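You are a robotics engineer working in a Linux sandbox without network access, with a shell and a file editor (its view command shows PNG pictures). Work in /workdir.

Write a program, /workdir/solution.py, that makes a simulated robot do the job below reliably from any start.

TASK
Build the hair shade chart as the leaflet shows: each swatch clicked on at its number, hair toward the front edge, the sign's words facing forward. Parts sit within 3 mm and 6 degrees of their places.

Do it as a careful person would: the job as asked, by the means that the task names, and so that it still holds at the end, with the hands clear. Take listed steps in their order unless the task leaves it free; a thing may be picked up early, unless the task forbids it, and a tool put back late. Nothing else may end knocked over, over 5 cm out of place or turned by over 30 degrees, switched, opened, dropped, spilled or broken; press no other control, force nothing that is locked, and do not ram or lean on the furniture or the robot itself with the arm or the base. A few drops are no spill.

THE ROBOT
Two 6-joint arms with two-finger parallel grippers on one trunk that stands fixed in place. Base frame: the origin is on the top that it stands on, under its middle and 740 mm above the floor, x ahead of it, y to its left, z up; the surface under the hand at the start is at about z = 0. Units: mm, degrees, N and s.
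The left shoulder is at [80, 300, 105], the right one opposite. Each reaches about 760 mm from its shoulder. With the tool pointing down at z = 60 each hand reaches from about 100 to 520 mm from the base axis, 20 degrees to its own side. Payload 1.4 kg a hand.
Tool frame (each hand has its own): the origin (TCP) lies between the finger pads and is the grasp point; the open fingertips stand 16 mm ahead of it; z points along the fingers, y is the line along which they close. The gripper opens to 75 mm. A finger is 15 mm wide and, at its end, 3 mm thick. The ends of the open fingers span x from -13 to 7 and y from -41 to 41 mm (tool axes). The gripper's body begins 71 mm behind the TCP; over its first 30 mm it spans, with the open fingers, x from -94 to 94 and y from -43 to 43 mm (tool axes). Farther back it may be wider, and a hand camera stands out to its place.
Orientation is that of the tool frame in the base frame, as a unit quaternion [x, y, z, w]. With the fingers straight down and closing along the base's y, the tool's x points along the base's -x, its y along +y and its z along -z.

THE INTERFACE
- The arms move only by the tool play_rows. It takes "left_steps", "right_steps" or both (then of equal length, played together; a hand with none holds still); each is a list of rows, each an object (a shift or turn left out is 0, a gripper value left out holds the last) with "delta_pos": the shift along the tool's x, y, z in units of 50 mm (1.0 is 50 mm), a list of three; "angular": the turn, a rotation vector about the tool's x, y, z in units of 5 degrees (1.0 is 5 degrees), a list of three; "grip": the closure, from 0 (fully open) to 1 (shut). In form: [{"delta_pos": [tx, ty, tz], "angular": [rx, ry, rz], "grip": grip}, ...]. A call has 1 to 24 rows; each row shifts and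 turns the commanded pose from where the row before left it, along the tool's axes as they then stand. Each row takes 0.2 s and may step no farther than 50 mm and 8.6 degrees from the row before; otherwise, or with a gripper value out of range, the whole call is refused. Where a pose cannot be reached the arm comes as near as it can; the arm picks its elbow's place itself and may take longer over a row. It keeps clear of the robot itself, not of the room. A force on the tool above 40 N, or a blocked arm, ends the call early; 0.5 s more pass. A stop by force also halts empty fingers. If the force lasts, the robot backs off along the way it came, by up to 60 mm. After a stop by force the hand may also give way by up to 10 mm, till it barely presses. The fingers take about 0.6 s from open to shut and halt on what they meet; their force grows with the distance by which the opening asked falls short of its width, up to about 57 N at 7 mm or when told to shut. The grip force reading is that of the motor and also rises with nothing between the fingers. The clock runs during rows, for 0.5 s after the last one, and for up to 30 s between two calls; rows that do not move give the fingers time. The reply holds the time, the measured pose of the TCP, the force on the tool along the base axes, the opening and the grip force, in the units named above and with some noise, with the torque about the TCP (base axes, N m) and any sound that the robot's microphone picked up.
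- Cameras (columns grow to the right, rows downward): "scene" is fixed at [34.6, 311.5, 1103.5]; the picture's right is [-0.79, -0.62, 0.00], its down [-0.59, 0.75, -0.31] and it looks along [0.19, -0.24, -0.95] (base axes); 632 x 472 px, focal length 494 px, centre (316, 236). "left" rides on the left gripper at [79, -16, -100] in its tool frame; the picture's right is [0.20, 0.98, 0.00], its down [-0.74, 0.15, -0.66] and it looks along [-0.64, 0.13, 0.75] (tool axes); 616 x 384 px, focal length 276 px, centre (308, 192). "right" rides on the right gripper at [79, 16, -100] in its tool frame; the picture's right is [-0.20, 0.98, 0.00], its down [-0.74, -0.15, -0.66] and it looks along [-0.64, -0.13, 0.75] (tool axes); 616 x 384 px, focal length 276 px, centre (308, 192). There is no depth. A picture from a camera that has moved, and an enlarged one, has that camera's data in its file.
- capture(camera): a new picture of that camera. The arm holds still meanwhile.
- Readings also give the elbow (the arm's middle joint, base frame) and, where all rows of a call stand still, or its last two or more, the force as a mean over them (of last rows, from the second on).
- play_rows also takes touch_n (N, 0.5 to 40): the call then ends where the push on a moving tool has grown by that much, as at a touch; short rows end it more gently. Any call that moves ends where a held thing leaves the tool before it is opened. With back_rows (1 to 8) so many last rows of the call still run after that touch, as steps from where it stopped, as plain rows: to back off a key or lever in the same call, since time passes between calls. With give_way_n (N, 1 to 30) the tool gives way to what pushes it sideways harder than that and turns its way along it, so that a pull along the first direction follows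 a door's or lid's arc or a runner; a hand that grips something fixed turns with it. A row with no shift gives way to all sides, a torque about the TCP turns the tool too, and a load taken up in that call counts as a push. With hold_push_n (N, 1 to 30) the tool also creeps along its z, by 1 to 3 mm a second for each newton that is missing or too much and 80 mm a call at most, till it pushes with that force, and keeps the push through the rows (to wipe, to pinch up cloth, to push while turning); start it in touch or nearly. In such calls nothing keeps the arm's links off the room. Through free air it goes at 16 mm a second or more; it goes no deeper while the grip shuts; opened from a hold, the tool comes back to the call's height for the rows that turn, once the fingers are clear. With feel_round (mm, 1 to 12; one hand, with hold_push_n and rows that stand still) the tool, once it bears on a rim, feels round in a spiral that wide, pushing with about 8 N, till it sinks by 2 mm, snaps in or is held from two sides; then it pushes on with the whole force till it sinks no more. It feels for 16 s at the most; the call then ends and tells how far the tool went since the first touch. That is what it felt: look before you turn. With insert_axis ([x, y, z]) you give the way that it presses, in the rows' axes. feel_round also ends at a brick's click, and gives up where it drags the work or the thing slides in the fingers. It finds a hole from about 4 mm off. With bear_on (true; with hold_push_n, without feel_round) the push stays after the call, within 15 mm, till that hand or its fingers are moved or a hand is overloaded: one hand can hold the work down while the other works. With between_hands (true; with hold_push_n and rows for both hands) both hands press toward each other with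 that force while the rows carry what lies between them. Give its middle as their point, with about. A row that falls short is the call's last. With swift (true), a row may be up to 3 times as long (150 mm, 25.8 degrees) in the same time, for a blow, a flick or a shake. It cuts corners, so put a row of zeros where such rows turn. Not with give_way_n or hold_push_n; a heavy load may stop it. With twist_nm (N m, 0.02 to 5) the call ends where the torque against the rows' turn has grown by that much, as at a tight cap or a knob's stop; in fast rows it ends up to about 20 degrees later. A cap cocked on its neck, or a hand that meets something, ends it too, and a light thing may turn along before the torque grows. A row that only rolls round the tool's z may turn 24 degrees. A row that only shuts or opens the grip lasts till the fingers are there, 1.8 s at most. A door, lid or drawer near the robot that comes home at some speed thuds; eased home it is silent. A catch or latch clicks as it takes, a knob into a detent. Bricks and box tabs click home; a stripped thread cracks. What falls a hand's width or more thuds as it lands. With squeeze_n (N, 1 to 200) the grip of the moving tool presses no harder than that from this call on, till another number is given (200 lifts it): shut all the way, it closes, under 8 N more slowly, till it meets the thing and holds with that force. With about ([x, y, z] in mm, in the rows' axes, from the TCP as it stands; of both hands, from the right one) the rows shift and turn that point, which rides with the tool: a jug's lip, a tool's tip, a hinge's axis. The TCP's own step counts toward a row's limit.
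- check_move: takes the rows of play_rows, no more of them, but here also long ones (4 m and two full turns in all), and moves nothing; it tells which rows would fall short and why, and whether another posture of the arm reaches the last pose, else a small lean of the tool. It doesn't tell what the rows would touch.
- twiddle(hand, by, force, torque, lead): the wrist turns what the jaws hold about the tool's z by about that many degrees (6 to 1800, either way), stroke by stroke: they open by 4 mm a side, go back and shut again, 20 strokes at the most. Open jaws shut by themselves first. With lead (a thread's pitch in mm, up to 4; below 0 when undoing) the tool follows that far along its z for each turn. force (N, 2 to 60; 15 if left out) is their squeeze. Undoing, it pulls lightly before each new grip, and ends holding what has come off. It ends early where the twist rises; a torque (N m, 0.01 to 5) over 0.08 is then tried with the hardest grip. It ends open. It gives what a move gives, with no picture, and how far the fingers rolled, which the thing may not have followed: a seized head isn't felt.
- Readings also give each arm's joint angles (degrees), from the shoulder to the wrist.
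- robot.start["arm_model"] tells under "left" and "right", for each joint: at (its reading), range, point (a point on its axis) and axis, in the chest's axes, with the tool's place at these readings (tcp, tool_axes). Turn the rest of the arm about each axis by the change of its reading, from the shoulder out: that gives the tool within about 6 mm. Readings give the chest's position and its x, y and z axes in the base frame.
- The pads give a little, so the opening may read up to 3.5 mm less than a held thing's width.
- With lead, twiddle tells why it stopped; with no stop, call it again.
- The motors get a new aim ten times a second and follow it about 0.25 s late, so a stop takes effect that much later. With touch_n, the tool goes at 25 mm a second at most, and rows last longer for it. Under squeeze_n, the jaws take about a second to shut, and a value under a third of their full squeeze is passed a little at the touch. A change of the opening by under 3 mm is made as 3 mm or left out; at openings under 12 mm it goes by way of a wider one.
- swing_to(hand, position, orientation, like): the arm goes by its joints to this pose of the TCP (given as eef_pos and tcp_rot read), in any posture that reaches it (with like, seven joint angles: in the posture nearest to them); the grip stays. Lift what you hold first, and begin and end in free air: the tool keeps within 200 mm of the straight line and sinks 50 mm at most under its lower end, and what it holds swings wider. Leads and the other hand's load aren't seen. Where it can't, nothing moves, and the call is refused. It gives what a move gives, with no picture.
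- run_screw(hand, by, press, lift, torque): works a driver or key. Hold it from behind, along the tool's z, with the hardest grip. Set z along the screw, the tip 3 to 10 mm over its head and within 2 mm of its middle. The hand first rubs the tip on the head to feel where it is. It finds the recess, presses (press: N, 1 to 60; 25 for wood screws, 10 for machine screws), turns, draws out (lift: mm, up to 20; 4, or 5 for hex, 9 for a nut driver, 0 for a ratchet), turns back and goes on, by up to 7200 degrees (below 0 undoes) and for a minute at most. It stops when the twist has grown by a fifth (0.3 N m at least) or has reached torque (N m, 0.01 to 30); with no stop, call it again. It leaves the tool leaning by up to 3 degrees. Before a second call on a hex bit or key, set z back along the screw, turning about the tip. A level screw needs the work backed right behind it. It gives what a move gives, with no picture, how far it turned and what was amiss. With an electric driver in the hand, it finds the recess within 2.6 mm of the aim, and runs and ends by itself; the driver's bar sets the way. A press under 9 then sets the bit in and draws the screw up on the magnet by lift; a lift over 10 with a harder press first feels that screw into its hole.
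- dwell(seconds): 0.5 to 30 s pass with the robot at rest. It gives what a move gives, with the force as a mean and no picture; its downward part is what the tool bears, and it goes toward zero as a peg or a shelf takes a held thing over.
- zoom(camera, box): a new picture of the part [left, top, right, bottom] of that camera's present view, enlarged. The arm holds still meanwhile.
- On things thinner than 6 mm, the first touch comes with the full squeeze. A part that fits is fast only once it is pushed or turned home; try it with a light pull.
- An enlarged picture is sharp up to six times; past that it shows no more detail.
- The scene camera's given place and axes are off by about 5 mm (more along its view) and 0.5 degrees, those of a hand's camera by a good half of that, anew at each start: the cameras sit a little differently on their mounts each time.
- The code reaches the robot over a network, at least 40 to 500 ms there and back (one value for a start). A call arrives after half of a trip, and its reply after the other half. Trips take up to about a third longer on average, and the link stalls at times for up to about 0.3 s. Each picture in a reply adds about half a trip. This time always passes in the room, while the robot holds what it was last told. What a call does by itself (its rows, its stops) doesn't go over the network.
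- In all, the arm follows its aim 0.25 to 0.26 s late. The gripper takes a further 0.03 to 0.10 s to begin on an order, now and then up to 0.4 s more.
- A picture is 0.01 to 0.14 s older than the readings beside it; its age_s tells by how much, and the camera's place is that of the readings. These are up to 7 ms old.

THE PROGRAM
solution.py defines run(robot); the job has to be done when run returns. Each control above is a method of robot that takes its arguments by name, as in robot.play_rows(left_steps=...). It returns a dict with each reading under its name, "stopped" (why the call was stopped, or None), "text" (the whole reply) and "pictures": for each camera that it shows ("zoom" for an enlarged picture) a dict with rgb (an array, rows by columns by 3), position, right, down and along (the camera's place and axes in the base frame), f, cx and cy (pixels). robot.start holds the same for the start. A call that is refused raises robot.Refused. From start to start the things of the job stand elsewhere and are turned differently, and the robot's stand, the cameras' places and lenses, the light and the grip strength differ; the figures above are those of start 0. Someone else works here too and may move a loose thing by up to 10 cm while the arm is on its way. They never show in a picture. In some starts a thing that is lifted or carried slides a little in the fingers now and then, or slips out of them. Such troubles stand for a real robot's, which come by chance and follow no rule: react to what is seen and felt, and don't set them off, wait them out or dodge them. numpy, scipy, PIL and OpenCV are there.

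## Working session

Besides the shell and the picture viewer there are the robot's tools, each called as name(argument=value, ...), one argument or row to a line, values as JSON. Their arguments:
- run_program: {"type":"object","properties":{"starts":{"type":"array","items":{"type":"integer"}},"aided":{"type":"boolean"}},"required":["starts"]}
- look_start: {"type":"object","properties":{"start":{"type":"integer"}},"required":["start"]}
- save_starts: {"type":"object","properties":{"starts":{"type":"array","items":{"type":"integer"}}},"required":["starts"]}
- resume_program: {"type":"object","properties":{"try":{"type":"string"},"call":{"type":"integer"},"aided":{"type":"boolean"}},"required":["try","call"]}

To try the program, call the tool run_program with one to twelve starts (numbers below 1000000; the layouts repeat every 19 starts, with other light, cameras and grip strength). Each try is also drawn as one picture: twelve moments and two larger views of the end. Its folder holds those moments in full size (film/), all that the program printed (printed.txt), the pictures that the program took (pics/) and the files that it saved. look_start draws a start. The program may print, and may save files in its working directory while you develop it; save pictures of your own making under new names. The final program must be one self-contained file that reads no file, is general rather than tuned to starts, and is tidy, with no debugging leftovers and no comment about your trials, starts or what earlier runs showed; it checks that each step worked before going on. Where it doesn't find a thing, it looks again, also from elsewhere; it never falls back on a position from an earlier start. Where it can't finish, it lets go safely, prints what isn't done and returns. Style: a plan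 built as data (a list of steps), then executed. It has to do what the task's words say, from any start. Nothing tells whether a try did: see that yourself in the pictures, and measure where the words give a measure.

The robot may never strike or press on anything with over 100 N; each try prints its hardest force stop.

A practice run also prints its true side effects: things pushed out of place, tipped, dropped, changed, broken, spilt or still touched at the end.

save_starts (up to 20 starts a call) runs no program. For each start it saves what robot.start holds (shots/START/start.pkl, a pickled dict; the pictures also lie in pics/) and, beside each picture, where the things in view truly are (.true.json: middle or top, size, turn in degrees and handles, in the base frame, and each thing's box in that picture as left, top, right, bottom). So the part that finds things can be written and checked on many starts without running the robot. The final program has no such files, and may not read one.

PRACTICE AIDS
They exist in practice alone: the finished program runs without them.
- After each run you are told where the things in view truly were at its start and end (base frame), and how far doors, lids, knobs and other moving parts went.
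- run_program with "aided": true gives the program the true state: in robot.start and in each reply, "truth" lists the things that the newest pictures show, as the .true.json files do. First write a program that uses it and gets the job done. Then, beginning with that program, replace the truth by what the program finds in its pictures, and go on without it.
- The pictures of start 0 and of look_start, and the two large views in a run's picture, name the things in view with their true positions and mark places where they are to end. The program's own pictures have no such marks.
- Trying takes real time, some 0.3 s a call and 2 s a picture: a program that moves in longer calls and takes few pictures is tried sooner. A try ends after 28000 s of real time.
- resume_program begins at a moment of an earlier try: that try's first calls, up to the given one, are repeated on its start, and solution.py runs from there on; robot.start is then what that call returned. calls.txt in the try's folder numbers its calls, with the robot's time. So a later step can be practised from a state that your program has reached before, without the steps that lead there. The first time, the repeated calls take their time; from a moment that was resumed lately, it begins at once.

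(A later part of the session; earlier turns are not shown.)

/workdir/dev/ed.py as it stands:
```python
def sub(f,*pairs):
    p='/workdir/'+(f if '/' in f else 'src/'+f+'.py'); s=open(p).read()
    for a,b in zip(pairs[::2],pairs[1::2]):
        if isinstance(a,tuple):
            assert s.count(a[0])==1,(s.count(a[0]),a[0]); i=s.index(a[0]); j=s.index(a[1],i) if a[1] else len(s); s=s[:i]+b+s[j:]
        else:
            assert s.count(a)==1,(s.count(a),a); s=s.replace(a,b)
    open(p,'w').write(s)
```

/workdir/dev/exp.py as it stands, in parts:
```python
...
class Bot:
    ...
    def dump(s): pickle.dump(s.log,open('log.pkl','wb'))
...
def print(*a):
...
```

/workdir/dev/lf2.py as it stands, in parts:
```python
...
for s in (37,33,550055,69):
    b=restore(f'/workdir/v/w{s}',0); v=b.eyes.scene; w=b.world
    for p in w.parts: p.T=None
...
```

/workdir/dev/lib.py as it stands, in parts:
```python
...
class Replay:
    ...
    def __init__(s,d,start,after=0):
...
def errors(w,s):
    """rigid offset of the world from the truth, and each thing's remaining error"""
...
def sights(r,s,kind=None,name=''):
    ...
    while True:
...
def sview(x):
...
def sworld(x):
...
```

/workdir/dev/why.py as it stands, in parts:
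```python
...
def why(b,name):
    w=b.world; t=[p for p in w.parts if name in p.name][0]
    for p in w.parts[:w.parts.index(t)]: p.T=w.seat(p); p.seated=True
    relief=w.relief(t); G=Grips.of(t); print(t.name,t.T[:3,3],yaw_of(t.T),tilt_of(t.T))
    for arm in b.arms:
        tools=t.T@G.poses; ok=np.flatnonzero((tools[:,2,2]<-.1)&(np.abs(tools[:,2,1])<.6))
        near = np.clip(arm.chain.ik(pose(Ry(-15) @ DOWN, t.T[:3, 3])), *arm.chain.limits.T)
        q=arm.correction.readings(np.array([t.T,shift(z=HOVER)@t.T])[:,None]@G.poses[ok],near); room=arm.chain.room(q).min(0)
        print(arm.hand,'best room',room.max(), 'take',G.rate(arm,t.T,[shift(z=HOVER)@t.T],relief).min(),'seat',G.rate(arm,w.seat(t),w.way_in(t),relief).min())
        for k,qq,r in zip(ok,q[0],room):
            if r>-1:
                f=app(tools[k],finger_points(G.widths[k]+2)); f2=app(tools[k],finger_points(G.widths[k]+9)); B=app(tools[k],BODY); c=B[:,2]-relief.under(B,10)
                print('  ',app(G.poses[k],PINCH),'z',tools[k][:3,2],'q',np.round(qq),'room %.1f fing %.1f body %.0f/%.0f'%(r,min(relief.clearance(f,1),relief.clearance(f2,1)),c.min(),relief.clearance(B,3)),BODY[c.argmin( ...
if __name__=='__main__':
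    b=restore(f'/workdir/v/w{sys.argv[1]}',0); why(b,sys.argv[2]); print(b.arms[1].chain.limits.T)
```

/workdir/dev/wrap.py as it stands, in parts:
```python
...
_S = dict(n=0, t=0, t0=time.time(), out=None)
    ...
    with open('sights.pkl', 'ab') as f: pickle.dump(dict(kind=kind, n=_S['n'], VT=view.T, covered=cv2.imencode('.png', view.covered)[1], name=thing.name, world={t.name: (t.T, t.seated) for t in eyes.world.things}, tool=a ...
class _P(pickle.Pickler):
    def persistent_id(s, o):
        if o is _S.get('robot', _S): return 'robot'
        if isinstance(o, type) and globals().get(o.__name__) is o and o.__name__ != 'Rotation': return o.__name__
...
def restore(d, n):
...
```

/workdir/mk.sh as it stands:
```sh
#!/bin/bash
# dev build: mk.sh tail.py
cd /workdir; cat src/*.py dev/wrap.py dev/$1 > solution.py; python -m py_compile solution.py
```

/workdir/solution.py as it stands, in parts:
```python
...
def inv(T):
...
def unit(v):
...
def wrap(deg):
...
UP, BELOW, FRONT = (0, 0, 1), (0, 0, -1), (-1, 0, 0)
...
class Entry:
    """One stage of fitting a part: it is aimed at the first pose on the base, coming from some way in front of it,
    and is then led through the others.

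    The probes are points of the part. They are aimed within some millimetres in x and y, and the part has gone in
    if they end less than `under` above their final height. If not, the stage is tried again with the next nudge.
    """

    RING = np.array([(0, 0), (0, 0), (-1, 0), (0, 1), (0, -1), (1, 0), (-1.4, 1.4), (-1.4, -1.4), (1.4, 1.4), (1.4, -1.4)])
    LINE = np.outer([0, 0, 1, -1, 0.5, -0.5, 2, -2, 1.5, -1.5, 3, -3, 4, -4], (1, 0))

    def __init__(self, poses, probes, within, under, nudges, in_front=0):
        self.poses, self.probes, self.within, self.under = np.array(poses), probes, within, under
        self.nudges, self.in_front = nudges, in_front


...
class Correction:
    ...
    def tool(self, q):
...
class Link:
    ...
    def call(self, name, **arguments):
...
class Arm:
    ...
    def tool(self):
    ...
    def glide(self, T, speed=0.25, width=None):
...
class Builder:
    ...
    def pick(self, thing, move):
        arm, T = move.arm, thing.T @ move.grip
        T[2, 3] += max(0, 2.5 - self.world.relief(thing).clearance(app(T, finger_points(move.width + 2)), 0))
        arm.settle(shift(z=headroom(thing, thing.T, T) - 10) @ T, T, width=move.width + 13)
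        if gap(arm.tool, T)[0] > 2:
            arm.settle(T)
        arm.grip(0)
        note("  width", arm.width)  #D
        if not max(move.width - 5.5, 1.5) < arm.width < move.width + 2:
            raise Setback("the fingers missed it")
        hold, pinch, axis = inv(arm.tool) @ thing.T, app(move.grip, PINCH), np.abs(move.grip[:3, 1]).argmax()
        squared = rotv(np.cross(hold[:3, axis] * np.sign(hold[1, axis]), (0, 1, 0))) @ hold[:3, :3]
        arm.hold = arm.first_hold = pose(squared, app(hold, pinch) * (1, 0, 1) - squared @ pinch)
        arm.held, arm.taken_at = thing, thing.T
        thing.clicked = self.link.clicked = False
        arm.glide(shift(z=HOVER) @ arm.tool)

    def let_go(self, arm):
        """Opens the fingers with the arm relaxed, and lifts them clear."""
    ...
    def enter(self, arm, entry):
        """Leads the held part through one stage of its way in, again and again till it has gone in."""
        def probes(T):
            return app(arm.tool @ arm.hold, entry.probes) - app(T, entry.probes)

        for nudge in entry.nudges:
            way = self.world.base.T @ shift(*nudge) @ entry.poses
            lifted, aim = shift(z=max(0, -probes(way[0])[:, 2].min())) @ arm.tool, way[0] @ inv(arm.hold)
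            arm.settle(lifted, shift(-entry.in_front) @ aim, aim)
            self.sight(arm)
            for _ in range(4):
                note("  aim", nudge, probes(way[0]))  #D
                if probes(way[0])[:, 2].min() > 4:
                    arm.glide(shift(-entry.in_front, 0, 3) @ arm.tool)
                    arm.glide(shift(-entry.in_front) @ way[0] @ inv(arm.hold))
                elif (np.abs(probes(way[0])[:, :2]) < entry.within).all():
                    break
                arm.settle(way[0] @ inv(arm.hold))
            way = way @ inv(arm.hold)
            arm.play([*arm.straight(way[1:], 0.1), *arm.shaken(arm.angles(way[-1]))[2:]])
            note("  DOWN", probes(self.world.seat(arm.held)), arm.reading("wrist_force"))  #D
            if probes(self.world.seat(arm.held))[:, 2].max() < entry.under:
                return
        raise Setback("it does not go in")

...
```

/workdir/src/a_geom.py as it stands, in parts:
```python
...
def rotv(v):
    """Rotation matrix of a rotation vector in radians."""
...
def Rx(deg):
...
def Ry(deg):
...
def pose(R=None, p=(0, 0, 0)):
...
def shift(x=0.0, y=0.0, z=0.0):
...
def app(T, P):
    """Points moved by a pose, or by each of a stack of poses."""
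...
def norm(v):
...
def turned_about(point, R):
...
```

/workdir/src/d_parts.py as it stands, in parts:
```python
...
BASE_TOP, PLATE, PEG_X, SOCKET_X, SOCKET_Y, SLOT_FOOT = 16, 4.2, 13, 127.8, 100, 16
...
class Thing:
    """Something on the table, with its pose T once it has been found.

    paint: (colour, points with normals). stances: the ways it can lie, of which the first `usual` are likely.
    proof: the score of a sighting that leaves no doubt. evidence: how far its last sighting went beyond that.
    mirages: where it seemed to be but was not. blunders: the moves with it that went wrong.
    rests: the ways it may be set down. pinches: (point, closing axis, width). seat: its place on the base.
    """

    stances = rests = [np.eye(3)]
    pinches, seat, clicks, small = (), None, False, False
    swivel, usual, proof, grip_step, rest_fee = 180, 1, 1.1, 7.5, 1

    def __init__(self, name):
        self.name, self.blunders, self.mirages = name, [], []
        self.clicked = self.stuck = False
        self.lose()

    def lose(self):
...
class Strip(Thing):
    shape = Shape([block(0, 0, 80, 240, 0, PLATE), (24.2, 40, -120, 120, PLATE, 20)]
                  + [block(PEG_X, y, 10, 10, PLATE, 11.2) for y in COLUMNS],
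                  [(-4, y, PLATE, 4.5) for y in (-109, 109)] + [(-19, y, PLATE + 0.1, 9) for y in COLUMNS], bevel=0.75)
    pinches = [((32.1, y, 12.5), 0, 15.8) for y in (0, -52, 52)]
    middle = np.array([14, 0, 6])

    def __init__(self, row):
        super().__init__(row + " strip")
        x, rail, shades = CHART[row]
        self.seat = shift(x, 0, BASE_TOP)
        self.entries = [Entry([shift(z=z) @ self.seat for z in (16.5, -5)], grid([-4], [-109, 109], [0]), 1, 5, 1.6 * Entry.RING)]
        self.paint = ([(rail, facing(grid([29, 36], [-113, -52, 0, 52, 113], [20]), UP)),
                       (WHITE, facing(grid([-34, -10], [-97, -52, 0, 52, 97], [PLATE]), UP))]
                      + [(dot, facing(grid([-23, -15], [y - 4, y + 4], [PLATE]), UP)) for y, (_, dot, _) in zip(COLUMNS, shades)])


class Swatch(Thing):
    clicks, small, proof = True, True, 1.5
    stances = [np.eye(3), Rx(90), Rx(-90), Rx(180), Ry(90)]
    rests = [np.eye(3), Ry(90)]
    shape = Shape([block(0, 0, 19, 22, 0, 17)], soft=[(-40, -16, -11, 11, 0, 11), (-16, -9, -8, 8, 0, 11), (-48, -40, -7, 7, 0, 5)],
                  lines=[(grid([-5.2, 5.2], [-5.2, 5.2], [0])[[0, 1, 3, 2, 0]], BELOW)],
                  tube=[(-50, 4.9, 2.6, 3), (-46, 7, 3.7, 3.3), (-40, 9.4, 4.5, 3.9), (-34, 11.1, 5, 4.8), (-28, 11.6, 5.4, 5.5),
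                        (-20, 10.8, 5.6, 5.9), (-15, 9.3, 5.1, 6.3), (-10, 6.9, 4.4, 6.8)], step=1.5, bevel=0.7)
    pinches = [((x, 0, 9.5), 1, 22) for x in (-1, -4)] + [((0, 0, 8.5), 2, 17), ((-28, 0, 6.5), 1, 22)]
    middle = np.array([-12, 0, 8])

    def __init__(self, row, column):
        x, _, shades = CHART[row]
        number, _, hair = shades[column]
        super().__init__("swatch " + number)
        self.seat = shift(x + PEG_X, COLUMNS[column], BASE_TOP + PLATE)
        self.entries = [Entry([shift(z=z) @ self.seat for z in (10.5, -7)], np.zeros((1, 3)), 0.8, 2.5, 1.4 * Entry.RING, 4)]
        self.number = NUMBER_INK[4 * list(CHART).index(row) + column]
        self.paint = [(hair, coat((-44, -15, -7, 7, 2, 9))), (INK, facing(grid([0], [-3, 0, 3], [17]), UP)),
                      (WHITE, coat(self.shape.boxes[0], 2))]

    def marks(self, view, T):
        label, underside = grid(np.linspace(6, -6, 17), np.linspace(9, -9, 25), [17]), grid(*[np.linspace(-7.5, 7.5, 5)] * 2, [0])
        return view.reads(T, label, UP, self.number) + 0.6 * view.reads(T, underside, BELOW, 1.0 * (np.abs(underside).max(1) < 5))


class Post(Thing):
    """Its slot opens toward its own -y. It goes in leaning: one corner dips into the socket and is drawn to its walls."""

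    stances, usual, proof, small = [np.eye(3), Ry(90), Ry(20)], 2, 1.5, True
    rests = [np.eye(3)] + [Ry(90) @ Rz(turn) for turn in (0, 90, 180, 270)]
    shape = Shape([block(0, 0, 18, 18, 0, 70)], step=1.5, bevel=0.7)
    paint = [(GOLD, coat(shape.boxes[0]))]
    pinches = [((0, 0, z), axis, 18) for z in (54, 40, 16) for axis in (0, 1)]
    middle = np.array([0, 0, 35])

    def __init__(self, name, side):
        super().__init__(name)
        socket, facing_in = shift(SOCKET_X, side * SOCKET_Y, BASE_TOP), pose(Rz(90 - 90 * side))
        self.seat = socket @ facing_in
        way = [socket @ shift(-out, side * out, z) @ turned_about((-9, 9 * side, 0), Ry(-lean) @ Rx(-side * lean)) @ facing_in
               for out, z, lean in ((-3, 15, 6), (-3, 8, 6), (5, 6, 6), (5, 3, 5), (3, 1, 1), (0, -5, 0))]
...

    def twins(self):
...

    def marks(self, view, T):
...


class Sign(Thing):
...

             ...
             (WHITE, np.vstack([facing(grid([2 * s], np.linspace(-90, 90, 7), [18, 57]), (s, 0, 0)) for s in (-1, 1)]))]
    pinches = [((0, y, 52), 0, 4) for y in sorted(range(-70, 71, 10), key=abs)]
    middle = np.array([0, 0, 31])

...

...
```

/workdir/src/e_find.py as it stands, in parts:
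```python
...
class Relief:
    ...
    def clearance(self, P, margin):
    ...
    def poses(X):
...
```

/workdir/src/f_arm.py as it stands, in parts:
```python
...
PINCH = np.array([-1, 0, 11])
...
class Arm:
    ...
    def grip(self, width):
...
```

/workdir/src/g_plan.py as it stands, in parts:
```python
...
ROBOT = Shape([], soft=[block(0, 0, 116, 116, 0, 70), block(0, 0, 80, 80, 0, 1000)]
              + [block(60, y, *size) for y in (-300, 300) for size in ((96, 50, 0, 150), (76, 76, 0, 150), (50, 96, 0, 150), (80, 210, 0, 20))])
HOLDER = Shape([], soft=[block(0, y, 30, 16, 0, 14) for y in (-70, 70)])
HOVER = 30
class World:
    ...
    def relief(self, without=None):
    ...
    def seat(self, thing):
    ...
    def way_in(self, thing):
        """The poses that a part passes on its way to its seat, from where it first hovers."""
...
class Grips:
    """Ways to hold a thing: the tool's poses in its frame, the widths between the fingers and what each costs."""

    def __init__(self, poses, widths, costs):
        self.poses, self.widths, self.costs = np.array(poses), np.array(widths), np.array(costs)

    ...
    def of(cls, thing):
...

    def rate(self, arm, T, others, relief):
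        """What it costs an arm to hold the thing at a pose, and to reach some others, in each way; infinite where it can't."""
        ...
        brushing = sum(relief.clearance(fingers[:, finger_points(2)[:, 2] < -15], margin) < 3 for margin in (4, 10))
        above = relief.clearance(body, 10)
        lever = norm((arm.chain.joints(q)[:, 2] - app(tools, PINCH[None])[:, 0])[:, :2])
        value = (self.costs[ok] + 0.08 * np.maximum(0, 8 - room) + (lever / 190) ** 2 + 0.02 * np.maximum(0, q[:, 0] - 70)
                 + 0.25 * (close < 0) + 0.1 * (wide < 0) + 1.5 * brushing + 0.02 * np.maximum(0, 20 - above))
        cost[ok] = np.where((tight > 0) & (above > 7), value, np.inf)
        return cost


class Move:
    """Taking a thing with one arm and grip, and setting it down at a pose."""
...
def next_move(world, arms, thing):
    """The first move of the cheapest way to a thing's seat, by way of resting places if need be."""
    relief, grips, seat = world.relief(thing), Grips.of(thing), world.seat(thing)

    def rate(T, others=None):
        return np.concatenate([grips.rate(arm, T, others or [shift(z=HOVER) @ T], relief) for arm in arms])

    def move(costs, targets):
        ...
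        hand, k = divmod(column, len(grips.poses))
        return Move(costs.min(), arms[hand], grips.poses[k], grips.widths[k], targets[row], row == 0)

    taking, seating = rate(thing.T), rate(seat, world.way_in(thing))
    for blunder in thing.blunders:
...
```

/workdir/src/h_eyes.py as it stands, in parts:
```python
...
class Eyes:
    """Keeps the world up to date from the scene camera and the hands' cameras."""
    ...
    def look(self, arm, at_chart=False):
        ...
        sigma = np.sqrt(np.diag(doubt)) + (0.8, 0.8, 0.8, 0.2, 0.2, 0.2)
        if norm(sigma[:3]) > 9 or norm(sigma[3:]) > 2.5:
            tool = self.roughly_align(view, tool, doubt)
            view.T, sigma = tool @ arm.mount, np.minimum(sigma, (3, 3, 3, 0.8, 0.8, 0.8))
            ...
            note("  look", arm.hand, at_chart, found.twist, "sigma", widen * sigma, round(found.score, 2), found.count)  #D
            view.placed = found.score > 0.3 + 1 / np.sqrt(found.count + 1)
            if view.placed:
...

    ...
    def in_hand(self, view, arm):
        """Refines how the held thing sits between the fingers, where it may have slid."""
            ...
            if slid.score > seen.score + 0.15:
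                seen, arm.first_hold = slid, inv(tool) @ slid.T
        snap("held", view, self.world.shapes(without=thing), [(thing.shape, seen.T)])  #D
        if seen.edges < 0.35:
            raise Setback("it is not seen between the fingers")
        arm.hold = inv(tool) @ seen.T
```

```bash
cd /workdir/dev && cat > /tmp/e.py <<'EOF'
exec(open('/workdir/dev/ed.py').read())
sub('d_parts','''    rests: the ways it may be set down. pinches: (point, closing axis, width). seat: its place on the base.
''','''    rests: the ways it may be set down. pinches: (point, closing axis, width, cost). seat: its place on the base.
    skews: the angles by which the fingers may lean off its faces, which come square as they shut.
''','''    pinches, seat, clicks, small = (), None, False, False''','''    pinches, skews, seat, clicks, small = (), [0], None, False, False''',
'''    pinches = [((32.1, y, 12.5), 0, 15.8) for y in (0, -52, 52)]
    middle = np.array([14, 0, 6])''','''    pinches = [((32.1, y, 12.5), 0, 15.8, abs(y) / 150) for y in (0, -52, 52)] + [((PEG_X, y, 12.5), 1, 10, 5) for y in (-26, 26)]
    middle, skews = np.array([14, 0, 6]), [0, -7, 7, -14, 14]''',
'''[((x, 0, 9.5), 1, 22) for x in (-1, -4)] + [((0, 0, 8.5), 2, 17), ((-28, 0, 6.5), 1, 22)]''',
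'''[((-1, 0, 9.5), 1, 22, 0), ((-4, 0, 9.5), 1, 22, 0.02), ((0, 0, 8.5), 2, 17, 0), ((-28, 0, 6.5), 1, 22, 3)]''',
'''[((0, 0, z), axis, 18) for''','''[((0, 0, z), axis, 18, (54 - z) / 150) for''',
'''[((0, y, 52), 0, 4) for y in sorted(range(-70, 71, 10), key=abs)]''','''[((0, y, 52), 0, 4, abs(y) / 150) for y in range(-70, 71, 10)]''')
sub('g_plan',('    def __init__(self, poses, widths, costs):','    def rate(self'),'''    def __init__(self, thing, skew):
        rows, askew = [], turned_about(PINCH, Rx(skew)) @ shift(z=-0.16 * abs(skew))
        for (point, axis, width, cost), sign, angle in itertools.product(thing.pinches, (1, -1), np.arange(0, 360, thing.grip_step)):
            y = sign * np.eye(3)[axis]
            z = rotv(y * np.radians(angle)) @ np.eye(3)[axis - 1]
            R = np.c_[np.cross(y, z), y, z]
            rows.append((pose(R, point - R @ PINCH) @ askew, width, cost + (skew / 9) ** 2))
        self.poses, self.widths, self.costs = map(np.array, zip(*rows))

''','''        above = relief.clearance(body, 10)
''','''        barely, above = (relief.clearance(body, margin) for margin in (1, 10))
''','''+ 1.5 * brushing + 0.02 * np.maximum(0, 20 - above))''','''+ 1.5 * brushing + 0.02 * np.clip(20 - above, 0, 20) + 4 * (above < 7))''',
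'(tight > 0) & (above > 7)','(tight > 0) & (barely > 4)',
'''    relief, grips, seat = world.relief(thing), Grips.of(thing), world.seat(thing)

    def rate(T, others=None):
        return np.concatenate([grips.rate(arm, T, others or [shift(z=HOVER) @ T], relief) for arm in arms])
''','''    relief, skewed, seat = world.relief(thing), [Grips(thing, skew) for skew in thing.skews], world.seat(thing)
    grips = skewed[0]

    def rate(T, others=None, ways=grips):
        return np.concatenate([ways.rate(arm, T, others or [shift(z=HOVER) @ T], relief) for arm in arms])
''','''        return Move(costs.min(), arms[hand], grips.poses[k], grips.widths[k], targets[row], row == 0)

    taking, seating = rate(thing.T), rate(seat, world.way_in(thing))''','''        return Move(costs.min(), arms[hand], skewed[takings[:, column].argmin()].poses[k], grips.widths[k], targets[row], row == 0)

    takings = np.array([rate(thing.T, ways=ways) for ways in skewed])
    taking, seating = takings.min(0), rate(seat, world.way_in(thing))''')
sub('dev/why.py','Grips.of(t)','Grips(t,0)')
EOF
python /tmp/e.py; cat > mc.py <<'EOF'
exec(open('lib.py').read())
GOOD=[19,110011,21,23,24,25,26,27,8008,48,69,33,36,37]
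A=[restore(f'/workdir/v/w{s}',0).arms for s in (19,21,24,25,26,8008,48,33,36,37)]
def plan(w,arms,t):
    cs=[];hs=''
    for k in range(8):
        m=next_move(w,arms,t)
        if m is None: cs.append(np.inf); break
        sk=np.degrees(np.arccos(min(1,np.abs(m.grip[:3,1]).max())))
        cs.append(m.cost); t.T=m.target; hs+=m.arm.hand[0]+('H' if app(m.grip,PINCH)[0]<-20 else '')+{17:'Z',10:'P'}.get(m.width,'')+('%.0f'%sk if sk>1 else '')
        if m.final: break
    return '%s:%.1f'%(hs,cs[0])
if __name__=='__main__':
  if len(sys.argv)<2:
    for a in A: print(*[np.round(np.r_[x.correction.x[:2],x.correction.errors(np.array([0,50,50,80,90,0.]))[1]],1) for x in a])
  for job in sys.argv[1:]:
    s,name=job.split(':'); w=restore(f'/workdir/v/w{s}',0).world; t=[p for p in w.parts if name in p.name][0]; T=t.T; out=[]
    if len(w.fixtures)<2: w.fixtures.append((HOLDER, shift(z=-w.parts[-1].T[2, 3]) @ w.parts[-1].T))
    w.fixtures[0]=(ROBOT,np.eye(4))
    for p in w.parts[:w.parts.index(t)]: p.T=w.seat(p); p.seated=True
    for arms in A: t.T=T; out.append(plan(w,arms,t))
    print(s,int(s)%19,name,*out,flush=True)
EOF
python mc.py; (python mc.py 25:warm 110011:warm 48:warm 24:warm 19:warm 69:warm & python mc.py 8008:6.4 8008:V2 8008:7.0 25:6.4 8008:natural; wait)
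```

```text
[-9.5  5.6 -0.1  0.7 -0.5 -1.2  0.1  0.5] [-8.7  9.7  0.4  0.3 -0.3 -1.2  2.   0.3]
[-9.4 -4.6 -0.4  0.7 -0.3 -1.8 -1.2 -0.9] [10.  -2.1  0.3  0.5  0.2  2.6  2.1 -1.7]
[ 0.3  2.1 -0.6  0.4 -0.1  0.6 -2.2  1.1] [-2.5  1.  -0.2  0.2  0.   0.3  0.8 -1.2]
[-12.   -2.3  -0.3   0.9  -0.9  -0.3  -1.5  -3.6] [-5.1 -2.3 -0.4  0.5  0.   0.9 -1.  -1.4]
[ 10.8 -11.4  -0.4   0.4   0.4   1.6   0.7  -1.6] [  9.7 -13.1  -0.1   0.1   0.6   0.7  -0.4   2.2]
[-0.8  2.8 -0.3  0.4 -0.   0.9 -0.3  2.2] [ 3.2  2.   0.1  0.3  0.7  1.1  0.7 -2.9]
[-14.5  -3.4  -0.3   0.5  -1.   -2.3   0.5   0.9] [ 9.7 -2.8 -0.7  0.9  0.3  1.9 -2.2 -2.5]
[-17.8   1.4   0.5   0.5  -0.9  -2.6   1.2  -1.1] [16.4  0.8 -0.3  0.6  1.1  3.9 -0.4 -1.5]
[-3.4 -7.5 -0.3  0.4 -0.6 -1.3  0.4 -1.3] [ 9.6 -3.6 -0.2  0.5 -0.   1.   0.  -2.8]
[ 5.2  4.5 -0.4  0.3  0.1  0.4 -1.2  5.7] [12.6  4.8 -0.6  0.3  0.9  2.1  1.4 -2.3]
25 6 warm l7:1.1 l7:1.1 l7:0.7 l7:1.0 l7:0.6 l7:0.7 l7:1.5 l7:2.3 l7:0.8 l7:0.6
110011 1 warm l:1.0 l:0.8 l:0.8 l:0.6 l:0.6 l:0.9 l:1.0 l7:1.2 l:0.6 l:1.3
48 10 warm l:0.2 l:0.2 l:0.0 l:0.1 l:0.0 l:0.0 l:0.4 l:0.5 l:0.1 l:0.0
24 5 warm l:0.0 l:0.0 l:0.0 l:0.0 l:0.0 l:0.0 l:0.0 l:0.0 l:0.0 l:0.0
19 0 warm l:0.0 l:0.0 l:0.0 l:0.0 l:0.0 l:0.0 l:0.0 l:0.0 l:0.0 l:0.0
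69 12 warm l:0.0 l:0.0 l:0.0 l:0.0 l:0.0 l:0.0 l:0.0 l:0.0 l:0.0 l:0.0
8008 9 6.4 rr:7.3 rr:7.1 rr:7.2 rr:7.2 rr:7.0 rr:7.2 rr:7.0 rr:7.1 rr:7.0 rr:7.2
8008 9 V2 r:0.5 l:0.7 r:0.7 l:0.7 l:0.5 r:0.7 l:0.7 r:0.8 l:0.6 r:0.7
8008 9 7.0 r:0.2 r:0.2 r:0.1 r:0.2 r:0.2 r:0.2 r:0.2 r:0.2 r:0.2 r:0.2
25 6 6.4 rr:4.6 rr:4.6 rr:4.6 rr:4.6 rr:4.6 rr:4.6 rr:4.6 rr:4.5 rr:4.6 rr:4.6
8008 9 natural l:0.3 l:0.3 l:0.2 l:0.3 l:0.5 l:0.2 l:0.2 l:0.4 l:0.4 l:0.1
```

```bash
cd /workdir/dev && cat > /tmp/e.py <<'EOF'
exec(open('/workdir/dev/ed.py').read())
sub('h_eyes','''        if norm(sigma[:3]) > 9 or norm(sigma[3:]) > 2.5:
''','''        rough = norm(sigma[:3]) > 9 or norm(sigma[3:]) > 2.5
        if rough:
''','found.score > 0.3 + 1 / np.sqrt(found.count + 1)','found.score > (0.45 if rough else 0.3) + 1 / np.sqrt(found.count + 1)')
EOF
python /tmp/e.py; cat > ih.py <<'EOF'
exec(open('lib.py').read())
rng=np.random.default_rng(0)
class A: pass
R={}
for r,s in [(10,3),(10,7),(10,9)]:
    for x in sights(r,s,'held')[int(sys.argv[1])::2]:
        v=sview(x); w,t=sworld(x); e=Eyes(None,[],w); a=A(); a.held=t; a.tool=x['tool']; a.first_hold=x['first']; L=[]
        note=lambda *z:L.append(z[-1])
        e.in_hand(v,a); true=a.hold; row=[L[0][1]]
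        for d,ang in ((2,4),(4,8),(6,15)):
            p=rng.uniform(0,7); a.first_hold=shift(d*np.cos(p),0,d*np.sin(p))@turned_about(PINCH,Ry(ang*rng.choice([-1,1])))@true
            try: e.in_hand(v,a); P=np.array(t.entries[-1].probes); row.append(norm(app(a.hold,P)-app(true,P)).max())
            except Setback: row.append(-1)
        R.setdefault(type(t).__name__,[]).append(row)
for k,r in R.items():
    r=np.array(r); print(k,len(r),'edges',np.percentile(r[:,0],[0,10,50]),*['| ok %.2f lost %.2f max %.1f'%(((c>=0)&(c<1.2)).mean(),(c<0).mean(),c.max()) for c in r.T[1:]])
EOF
(python ih.py 0 & python ih.py 1; wait)
```

```text
Strip 9 edges [0.77 0.78 0.84] | ok 1.00 lost 0.00 max 0.8 | ok 1.00 lost 0.00 max 0.4 | ok 1.00 lost 0.00 max 0.4
Swatch 34 edges [0.72 0.76 0.82] | ok 0.24 lost 0.00 max 2.8 | ok 0.06 lost 0.00 max 10.5 | ok 0.18 lost 0.00 max 11.0
Post 4 edges [0.61 0.62 0.68] | ok 0.25 lost 0.00 max 5.2 | ok 0.00 lost 0.00 max 15.0 | ok 0.50 lost 0.00 max 11.6
Sign 4 edges [0.53 0.56 0.65] | ok 0.00 lost 0.00 max 10.7 | ok 0.25 lost 0.00 max 11.7 | ok 0.00 lost 0.25 max 28.0
Strip 9 edges [0.79 0.8  0.84] | ok 1.00 lost 0.00 max 0.8 | ok 1.00 lost 0.00 max 1.1 | ok 1.00 lost 0.00 max 0.3
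Swatch 35 edges [0.61 0.75 0.81] | ok 0.31 lost 0.00 max 3.0 | ok 0.03 lost 0.00 max 5.9 | ok 0.06 lost 0.00 max 10.4
Post 4 edges [0.56 0.57 0.62] | ok 0.50 lost 0.00 max 3.9 | ok 0.25 lost 0.00 max 16.4 | ok 0.00 lost 0.25 max 10.8
Sign 4 edges [0.57 0.59 0.64] | ok 0.00 lost 0.00 max 8.3 | ok 0.25 lost 0.00 max 16.7 | ok 0.00 lost 0.00 max 28.4
```

```bash
cd /workdir/runs && for s in 2 3 7 9; do echo == $s; grep -h "in hand" 010_start$s/out.txt | python -c "
import sys,re,numpy as np
np.set_printoptions(precision=2,suppress=True,linewidth=200)
L=[l for l in sys.stdin]; X=np.array([[float(x) for x in ' '.join(re.findall(r'\[(.*?)\]',l)).split()] for l in L])
print(len(X),'rms',np.sqrt((X[:,:6]**2).mean(0)))
for l,x in zip(L,X):
    if np.abs(x[[0,2,4]]).max()>1.8: print(l[:110].strip())
" | head -14; grep -h '!!' 010_start$s/out.txt | grep -v "snap" | cut -c1-220 | head -5; done
```

```text
== 2
56 rms [1.03 0.26 0.42 0.16 0.68 0.15]
459 1326   in hand swatch 6.4 [-2.42 -0. -1.05 -0.02 -0.29 0.02] [0.15 0.76 0.16]
461 1331   in hand swatch 6.4 [-2.46 -0. -1.04 -0.03 -0.24 0.03] [0.15 0.79 0.18]
465 1342   in hand swatch 6.4 [-2.44 -0. -1.06 -0.02 -0.3 0.03] [0.15 0.78 0.18]
358 1072    !! {'stopped': 'stopped in row 6 (right hand): the held thing left the tool; the commanded pose is now the measured one'}
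== 3
48 rms [1.15 0.28 0.39 0.14 0.72 0.2 ]
173 401   in hand swatch 5.6 [-2.36 0. -0.91 0.05 -0.31 -0.06] [0.2 0.8 0.25]
175 405   in hand swatch 5.6 [-2.25 0. -0.72 0.02 0.37 -0.03] [0.17 0.85 0.21]
382 886   in hand sign [-3.33 -0.56 -0.33 -0.23 1.22 -0.62] [0.37 0.63 0. ]
384 890   in hand sign [-2.24 -0.52 -0.1 -0.31 0.89 -0.5 ] [0.39 0.53 0. ]
387 896   in hand sign [-3.43 -0.66 0.1 -0.37 1.39 -0.58] [0.38 0.65 0. ]
390 903   in hand sign [-2.94 -0.61 0.63 -0.19 0.92 -0.81] [0.4 0.63 0. ]
== 7
51 rms [1.13 0.22 0.4  0.13 0.65 0.06]
196 442   in hand swatch 5.6 [ 1.89 -0.05 0.31 0.01 0.5 0.02] [0.56 0.67 0.09]
198 446   in hand swatch 5.6 [ 2.5 -0.62 -0.4 -0.01 -0.77 0.09] [0.61 0.68 0.43]
406 920   in hand right post [ 2.12 -0.09 -1.05 -0.28 0.53 -0.04] [0.53 0.78 0. ]
435 982   in hand sign [-2.24 -0.44 0.18 0.11 0.47 -0.12] [0.39 0.66 0. ]
437 986   in hand sign [-2.64 -0.43 0.39 -0. 0.4 -0.13] [0.41 0.69 0. ]
440 992   in hand sign [-2.5 -0.47 0.43 0.03 0.67 -0.09] [0.4 0.69 0. ]
446 1005   in hand sign [-2.39 -0.44 0.17 0.07 0.74 -0.09] [0.41 0.71 0. ]
451 1017   in hand sign [-2.37 -0.46 0.3 0.03 0.85 -0.08] [0.42 0.7 0. ]
458 1034   in hand sign [-2.49 -0.5 0.34 0.01 0.81 -0.05] [0.46 0.7 0. ]
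== 9
41 rms [0.84 0.24 0.29 0.1  0.5  0.1 ]
```

```bash
cd /workdir && cat > dev/rep.py <<'EOF'
import sys,re,glob
def report(d):
    out=[];cur=None
    for l in open(d+'/out.txt'):
        p=l.split(None,2)
        if len(p)<3 or not p[0].isdigit(): continue
        r=p[2].strip()
        if r.startswith('== CHECKPOINT'):
            n=re.sub(r' real.*','',r[14:]).replace('swatch ','').replace(' strip','')
            if n!=cur: out.append(' '+n+':'); cur=n
        elif r.startswith('move'): out.append(r.split()[1][0].upper() if 'True' in r else r.split()[1][0])
        elif r.startswith('DOWN'): out.append('.')
        elif r.startswith('pressed'): out.append('+' if 'True' in r else '-')
        elif r.startswith('SETBACK'): out.append('[%s %s]'%(p[0],r[8:60]))
        elif r.startswith('hunt') and cur: out.append('h')
        elif r.startswith('SLID'): out.append('~')
        elif r.startswith('chart'): out.append('/')
        elif r.startswith('!!') and 'snap' not in r and 'stopped' not in r: out.append('{%s %s}'%(p[0],r[3:60]))
        elif 'Traceback' in r: out.append('CRASH')
    print(d.split('/')[-1],'t',p[1],''.join(out))
for a in sys.argv[1:]:
    for d in sorted(glob.glob('/workdir/runs/%s*'%a)): report(d)
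EOF
python dev/rep.py 010
```

```text
010_start2 t 1996  natural:L picked:. warm:L picked:. fashion:L picked:./ 1.0:r picked: 1.0:L/[116 it is not to be seen]/[143 it is not to be seen]/[170 it is not to be seen]/[197 it is not to be seen] 4.0:/R picked:. 7.0:R picked:.+ 10.0:/[272 it is not to be seen]/[299 it is not to be seen]/R picked:. 5.6:R picked:..+ 6.4:r picked:[358 stopped in row 6 (right hand): the held thing left t] 6.4:/R picked:..........[440 it does not go in] 6.4:R[449 the hand is held up]R picked:..[471 the hand is held up] 8.3:R picked:.+ 9.5:R picked:.+ V2:r picked: V2:R picked:.+ B1:R picked:.+ T3:L picked:.+ S1:R picked:.+ left post:r picked: left post:r picked: left post:L picked:. right post:/rr picked: right post:Rr picked: right post:r picked: right post:RR picked:. sign:R picked:.../ end:
010_start3 t 916  natural:L picked:. warm:L picked:. fashion:L picked:./ 1.0:r picked: 1.0:L picked:.+ 4.0:R picked:.+ 7.0:R picked:.+ 10.0:R picked:..+ 5.6:L picked:.+ 6.4:r picked: 6.4:R picked:...+ 8.3:R picked:.+ 9.5:R picked:..+ V2:r picked: V2:L picked:.+ B1:R picked:.+ T3:R picked:.+ S1:R picked:...+ left post:r picked: left post:L picked:. right post:R picked:. sign:R picked:.../ end:
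010_start7 t 1046  natural:L picked:. warm:L picked:. fashion:L picked:./ 1.0:r picked: 1.0:L picked:.+ 4.0:r picked: 4.0:L picked:.+ 7.0:R picked:.+ 10.0:R picked:.+ 5.6:R picked:[177 the hand is held up] 5.6:R picked:.+ 6.4:R picked:.+ 8.3:R picked:.+ 9.5:R picked:...[267 the hand is held up] 9.5:R picked:.+ V2:r picked: V2:L picked:.+ B1:R picked:.+ T3:R picked:..+ S1:R picked:.+ left post:r picked: left post:L picked:. right post:rr picked: right post:RR picked:. sign:R picked:...../ end:
010_start9 t 1408  natural:L picked:. warm:L picked:. fashion:L picked:./ 1.0:r picked: 1.0:L picked:.+ 4.0:R picked:..+ 7.0:R picked:.+ 10.0:L picked:.+ 5.6:L picked:...+ 6.4:[192 no hand can take it]/[207 no hand can take it]/[222 no hand can take it]/[237 no hand can take it] 8.3:/R picked:.+ 9.5:R picked:.+ V2:r picked: V2:L picked:.+ B1:R picked:.+ T3:R picked:.+ S1:R picked:..+ left post:r picked: left post:L picked:. right post:R/R/R/R/R/R/R/R/R/R/R/R sign:R[586 the hand is held up]R picked:.../ end:
```

```bash
cd /workdir/dev && cat > /tmp/e.py <<'EOF'
exec(open('/workdir/dev/ed.py').read())
sub('d_parts','''If not, the stage is tried again with the next nudge.
''','''If not, the stage is tried again with the next nudge,
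    which is given along the fingers' faces and across them.
''',('    RING = np','    def __init__(self, poses, probes'),'''    RING = np.array([(0, 0), (0, 0), (1, 0), (-1, 0), (0, 1), (0, -1), (2, 0), (-2, 0)])
    LINE = np.outer([0, 0, 1, -1, 0.5, -0.5, 2, -2, 1.5, -1.5, 3, -3, 4, -4], (0, 1))

''')
sub('i_job','''            way = self.world.base.T @ shift(*nudge) @ entry.poses
''','''            across = unit(arm.tool[:3, 1] * (1, 1, 0))
            way = shift(*nudge @ [np.cross(across, UP), across]) @ self.world.base.T @ entry.poses
''','''        arm.glide(shift(z=HOVER) @ arm.tool)

''','''        spy(arm, "grip")  #D
        arm.glide(shift(z=HOVER) @ arm.tool)

''')
sub('h_eyes','''        arm.hold = inv(tool) @ seen.T''','''        arm.hold = inv(tool) @ seen.T
        spy(arm, "held")  #D''','''                seen, arm.first_hold = slid, inv(tool) @ slid.T
''','''                seen, arm.first_hold = slid, inv(tool) @ slid.T
                note("  SLID")  #D
''')
sub('dev/wrap.py','class _P(','''def spy(arm, tag):
    if _S.get('spy'):
        Q = app(inv(arm.mount), PINCH + (0, 0, 6)); c = np.round(Q[:2] / Q[2] * 276 + (308, 192)); arm.link.call('zoom', camera=arm.hand, box=np.r_[c - (102.5, 64), c + (102.5, 64)].tolist())
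        with open('spy.pkl', 'ab') as f: pickle.dump(dict(tag=tag, n=_S['n'], name=arm.held.name, hand=arm.hand, mount=arm.mount, tool=arm.tool, hold=arm.hold, first=arm.first_hold, width=arm.width), f)
class _P(''')
EOF
python /tmp/e.py; cat x1.py; echo "_S['spy']=True" > x4.py; cd ..; ./mk.sh x4.py; python -m pyflakes solution.py 2>/dev/null | head; tail -c 200 src/h_eyes.py; cp -r src /tmp/src_017
```

```text
_run = run
def run(robot):
    _S['robot']=robot
    try: _run(robot)
    except Exception: note(traceback.format_exc()); raise
t=thing), [(thing.shape, seen.T)])  #D
        if seen.edges < 0.35:
            raise Setback("it is not seen between the fingers")
        arm.hold = inv(tool) @ seen.T
        spy(arm, "held")  #D
```

```bash
cd /workdir && (cat dev/x1.py; echo "_S['spy']=True") > dev/x4.py && ./mk.sh x4.py && tail -8 solution.py
```

```text
    return b
cv2.setNumThreads(1)
_run = run
def run(robot):
    _S['robot']=robot
    try: _run(robot)
    except Exception: note(traceback.format_exc()); raise
_S['spy']=True
```

run_program(
  starts=[47,44,40,39,32],
)

```text
start 47: the program ran to its end; ended at 1485 s after 765 calls; force stops 1, the hardest at 40 N; side effects: none; picture: runs/017_start47/film.png
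truly, at the start (base frame, mm): chart base middle [295.0, 102.0, 15.0], turned -91.0 degrees; sign post middle [392.0, -221.0, 41.0], turned 139.0 degrees; chart sign middle [420.0, -190.0, 37.0], turned -90.0 degrees; fashion shade strip middle [285.0, 430.0, 16.0], turned -90.0 degrees; natural shade strip middle [177.0, 430.0, 16.0], turned -90.0 degrees; warm shade strip middle [393.0, 430.0, 16.0], turned -90.0 degrees; hair swatch middle [240.0, -263.0, 14.0], turned -44.0 degrees; hair swatch middle [335.0, -188.0, 14.0], turned -90.0 degrees; hair swatch middle [163.0, -135.0, 14.0], turned -90.0 degrees; hair swatch middle [249.0, -82.0, 14.0], turned -90.0 degrees; hair swatch middle [343.0, -83.0, 14.0], turned -127.0 degrees; hair swatch middle [166.0, -242.0, 14.0], turned 67.0 degrees; hair swatch middle [249.0, -135.0, 14.0], turned -90.0 degrees; hair swatch middle [249.0, -188.0, 14.0], turned -90.0 degrees; hair swatch middle [163.0, -188.0, 14.0], turned -90.0 degrees; hair swatch middle [335.0, -241.0, 14.0], turned -90.0 degrees
truly, at the end (base frame, mm): chart base middle [412.0, -31.0, 15.0], turned -94.0 degrees; sign post middle [547.0, 60.0, 51.0], turned -93.0 degrees; sign post middle [534.0, -140.0, 51.0], turned 86.0 degrees; chart sign middle [541.0, -41.0, 63.0], turned -94.0 degrees; fashion shade strip middle [308.0, -24.0, 26.0], turned -94.0 degrees; natural shade strip middle [477.0, -36.0, 26.0], turned -94.0 degrees; warm shade strip middle [393.0, -31.0, 26.0], turned -94.0 degrees; hair swatch middle [475.0, 42.0, 29.0], turned -94.0 degrees; hair swatch middle [471.0, -10.0, 29.0], turned -94.0 degrees; hair swatch middle [468.0, -61.0, 29.0], turned -94.0 degrees; hair swatch middle [464.0, -114.0, 29.0], turned -94.0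 degrees; hair swatch middle [391.0, 48.0, 29.0], turned -93.0 degrees; hair swatch middle [387.0, -5.0, 29.0], turned -92.0 degrees; hair swatch middle [384.0, -56.0, 29.0], turned -95.0 degrees; hair swatch middle [380.0, -108.0, 29.0], turned -93.0 degrees; hair swatch middle [306.0, 54.0, 29.0], turned -93.0 degrees
Setback: stopped in row 1 (right hand): the force on the tool passed its limit at 40 N (the readings are from after the stop); the commanded pose is now the measured one
Setback: it is not where it seemed to be
The shade chart is built.

start 44: the program ran to its end; ended at 1105 s after 581 calls; force stops 0; side effects: none; picture: runs/017_start44/film.png
truly, at the start (base frame, mm): chart base middle [343.0, 55.0, 15.0], turned -88.0 degrees; sign post middle [445.0, -198.0, 41.0], turned -20.0 degrees; sign post middle [297.0, -335.0, 41.0], turned -43.0 degrees; chart sign middle [475.0, -243.0, 37.0], turned -89.0 degrees; fashion shade strip middle [337.0, 391.0, 16.0], turned -89.0 degrees; natural shade strip middle [229.0, 389.0, 16.0], turned -89.0 degrees; warm shade strip middle [486.0, 462.0, 17.0], turned -78.0 degrees; hair swatch middle [305.0, -298.0, 14.0], turned -89.0 degrees; hair swatch middle [390.0, -243.0, 14.0], turned -89.0 degrees; hair swatch middle [217.0, -194.0, 14.0], turned -89.0 degrees; hair swatch middle [301.0, -139.0, 14.0], turned -89.0 degrees; hair swatch middle [387.0, -137.0, 14.0], turned -89.0 degrees; hair swatch middle [219.0, -300.0, 14.0], turned -89.0 degrees; hair swatch middle [303.0, -192.0, 14.0], turned -89.0 degrees; hair swatch middle [304.0, -245.0, 14.0], turned -89.0 degrees; hair swatch middle [218.0, -247.0, 14.0], turned -89.0 degrees
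truly, at the end (base frame, mm): chart base middle [343.0, 55.0, 15.0], turned -89.0 degrees; sign post middle [473.0, -42.0, 51.0], turned 91.0 degrees; sign post middle [468.0, 158.0, 51.0], turned -88.0 degrees; chart sign middle [471.0, 57.0, 63.0], turned -89.0 degrees; fashion shade strip middle [238.0, 53.0, 26.0], turned -88.0 degrees; natural shade strip middle [407.0, 57.0, 26.0], turned -89.0 degrees; warm shade strip middle [322.0, 54.0, 26.0], turned -88.0 degrees; hair swatch middle [398.0, 135.0, 29.0], turned -90.0 degrees; hair swatch middle [399.0, 83.0, 29.0], turned -89.0 degrees; hair swatch middle [400.0, 31.0, 29.0], turned -89.0 degrees; hair swatch middle [402.0, -21.0, 29.0], turned -90.0 degrees; hair swatch middle [313.0, 132.0, 29.0], turned -88.0 degrees; hair swatch middle [314.0, 80.0, 29.0], turned -88.0 degrees; hair swatch middle [316.0, 28.0, 29.0], turned -89.0 degrees; hair swatch middle [317.0, -24.0, 29.0], turned -88.0 degrees; hair swatch middle [229.0, 131.0, 29.0], turned -88.0 degrees
The shade chart is built.

start 40: the program ran to its end; ended at 1349 s after 628 calls; force stops 0; side effects: none; picture: runs/017_start40/film.png
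truly, at the start (base frame, mm): chart base middle [330.0, 70.0, 15.0], turned -90.0 degrees; sign post middle [539.0, -335.0, 9.0], turned -57.0 degrees; sign post middle [330.0, -373.0, 41.0], turned 97.0 degrees; chart sign middle [470.0, -240.0, 37.0], turned -90.0 degrees; fashion shade strip middle [332.0, 336.0, 16.0], turned 95.0 degrees; natural shade strip middle [227.0, 380.0, 16.0], turned -90.0 degrees; warm shade strip middle [443.0, 380.0, 16.0], turned -90.0 degrees; hair swatch middle [299.0, -291.0, 14.0], turned -90.0 degrees; hair swatch middle [385.0, -238.0, 14.0], turned -90.0 degrees; hair swatch middle [213.0, -185.0, 14.0], turned -90.0 degrees; hair swatch middle [299.0, -132.0, 14.0], turned -90.0 degrees; hair swatch middle [385.0, -132.0, 14.0], turned -90.0 degrees; hair swatch middle [213.0, -291.0, 14.0], turned -90.0 degrees; hair swatch middle [299.0, -185.0, 14.0], turned -90.0 degrees; hair swatch middle [299.0, -238.0, 14.0], turned -90.0 degrees; hair swatch middle [213.0, -238.0, 14.0], turned -90.0 degrees
truly, at the end (base frame, mm): chart base middle [339.0, 82.0, 15.0], turned -91.0 degrees; sign post middle [465.0, -20.0, 51.0], turned 89.0 degrees; sign post middle [469.0, 179.0, 51.0], turned -91.0 degrees; chart sign middle [467.0, 79.0, 63.0], turned -91.0 degrees; fashion shade strip middle [235.0, 83.0, 26.0], turned -91.0 degrees; natural shade strip middle [404.0, 81.0, 26.0], turned -91.0 degrees; warm shade strip middle [320.0, 82.0, 26.0], turned -91.0 degrees; hair swatch middle [398.0, 159.0, 29.0], turned -91.0 degrees; hair swatch middle [397.0, 107.0, 29.0], turned -91.0 degrees; hair swatch middle [396.0, 55.0, 29.0], turned -91.0 degrees; hair swatch middle [395.0, 3.0, 29.0], turned -91.0 degrees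; hair swatch middle [314.0, 161.0, 29.0], turned -91.0 degrees; hair swatch middle [313.0, 109.0, 29.0], turned -92.0 degrees; hair swatch middle [312.0, 57.0, 29.0], turned -92.0 degrees; hair swatch middle [311.0, 4.0, 29.0], turned -89.0 degrees; hair swatch middle [229.0, 161.0, 29.0], turned -91.0 degrees
Setback: the hand is held up
The shade chart is built.

start 39: the program ran to its end; ended at 1656 s after 777 calls; force stops 0; side effects: none; picture: runs/017_start39/film.png
truly, at the start (base frame, mm): chart base middle [339.0, 110.0, 15.0], turned -87.0 degrees; sign post middle [536.0, -249.0, 9.0], turned -89.0 degrees; sign post middle [435.0, -304.0, 41.0], turned 99.0 degrees; chart sign middle [466.0, -200.0, 37.0], turned -93.0 degrees; fashion shade strip middle [335.0, 430.0, 16.0], turned -90.0 degrees; natural shade strip middle [227.0, 430.0, 16.0], turned -90.0 degrees; warm shade strip middle [485.0, 483.0, 17.0], turned -101.0 degrees; hair swatch middle [292.0, -241.0, 14.0], turned -93.0 degrees; hair swatch middle [381.0, -193.0, 14.0], turned -93.0 degrees; hair swatch middle [212.0, -130.0, 14.0], turned -93.0 degrees; hair swatch middle [301.0, -82.0, 14.0], turned -93.0 degrees; hair swatch middle [387.0, -87.0, 14.0], turned -93.0 degrees; hair swatch middle [206.0, -235.0, 14.0], turned -93.0 degrees; hair swatch middle [298.0, -135.0, 14.0], turned -93.0 degrees; hair swatch middle [295.0, -188.0, 14.0], turned -93.0 degrees; hair swatch middle [209.0, -183.0, 14.0], turned -93.0 degrees
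truly, at the end (base frame, mm): chart base middle [339.0, 110.0, 15.0], turned -87.0 degrees; sign post middle [461.0, 217.0, 51.0], turned -86.0 degrees; sign post middle [472.0, 18.0, 51.0], turned 93.0 degrees; chart sign middle [466.0, 117.0, 63.0], turned -87.0 degrees; fashion shade strip middle [235.0, 103.0, 26.0], turned -86.0 degrees; natural shade strip middle [402.0, 115.0, 26.0], turned -87.0 degrees; warm shade strip middle [319.0, 109.0, 26.0], turned -87.0 degrees; hair swatch middle [390.0, 192.0, 29.0], turned -86.0 degrees; hair swatch middle [393.0, 141.0, 29.0], turned -88.0 degrees; hair swatch middle [397.0, 88.0, 29.0], turned -86.0 degrees; hair swatch middle [400.0, 36.0, 29.0], turned -85.0 degrees; hair swatch middle [307.0, 187.0, 29.0], turned -86.0 degrees; hair swatch middle [310.0, 135.0, 29.0], turned -87.0 degrees; hair swatch middle [313.0, 83.0, 29.0], turned -86.0 degrees; hair swatch middle [316.0, 32.0, 29.0], turned -88.0 degrees; hair swatch middle [223.0, 181.0, 29.0], turned -86.0 degrees
Setback: it is not where it seemed to be
Setback: it is not where it seemed to be
Setback: stopped in row 4 (left hand): the held thing left the tool; the commanded pose is now the measured one
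The shade chart is built.

start 32: the program ran to its end; ended at 1808 s after 870 calls; force stops 0; side effects: none; picture: runs/017_start32/film.png
truly, at the start (base frame, mm): chart base middle [332.0, 13.0, 15.0], turned -90.0 degrees; sign post middle [434.0, -397.0, 41.0], turned 2.0 degrees; sign post middle [450.0, -455.0, 35.0], turned 48.0 degrees; chart sign middle [470.0, -290.0, 37.0], turned -90.0 degrees; fashion shade strip middle [335.0, 330.0, 16.0], turned -90.0 degrees; natural shade strip middle [227.0, 330.0, 16.0], turned -90.0 degrees; warm shade strip middle [443.0, 330.0, 16.0], turned -90.0 degrees; hair swatch middle [306.0, -340.0, 14.0], turned 124.0 degrees; hair swatch middle [399.0, -292.0, 14.0], turned 130.0 degrees; hair swatch middle [213.0, -235.0, 14.0], turned -90.0 degrees; hair swatch middle [299.0, -182.0, 14.0], turned -90.0 degrees; hair swatch middle [385.0, -182.0, 14.0], turned -90.0 degrees; hair swatch middle [213.0, -341.0, 14.0], turned -90.0 degrees; hair swatch middle [299.0, -235.0, 14.0], turned -90.0 degrees; hair swatch middle [299.0, -288.0, 14.0], turned -90.0 degrees; hair swatch middle [213.0, -288.0, 14.0], turned -90.0 degrees
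truly, at the end (base frame, mm): chart base middle [332.0, 13.0, 15.0], turned -90.0 degrees; sign post middle [460.0, 113.0, 51.0], turned -90.0 degrees; sign post middle [460.0, -87.0, 51.0], turned 89.0 degrees; chart sign middle [461.0, 14.0, 63.0], turned -90.0 degrees; fashion shade strip middle [229.0, 13.0, 26.0], turned -90.0 degrees; natural shade strip middle [397.0, 14.0, 26.0], turned -90.0 degrees; warm shade strip middle [312.0, 14.0, 26.0], turned -90.0 degrees; hair swatch middle [390.0, 91.0, 29.0], turned -89.0 degrees; hair swatch middle [389.0, 40.0, 29.0], turned -90.0 degrees; hair swatch middle [389.0, -12.0, 29.0], turned -90.0 degrees; hair swatch middle [389.0, -64.0, 29.0], turned -90.0 degrees; hair swatch middle [305.0, 92.0, 29.0], turned -89.0 degrees; hair swatch middle [305.0, 40.0, 29.0], turned -90.0 degrees; hair swatch middle [305.0, -13.0, 29.0], turned -89.0 degrees; hair swatch middle [305.0, -64.0, 29.0], turned -90.0 degrees; hair swatch middle [222.0, 91.0, 29.0], turned -90.0 degrees
Setback: it does not go in
Setback: it does not go in
Setback: stopped in row 8 (right hand): the held thing left the tool; the commanded pose is now the measured one
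Setback: the hand is held up
The shade chart is built.
```

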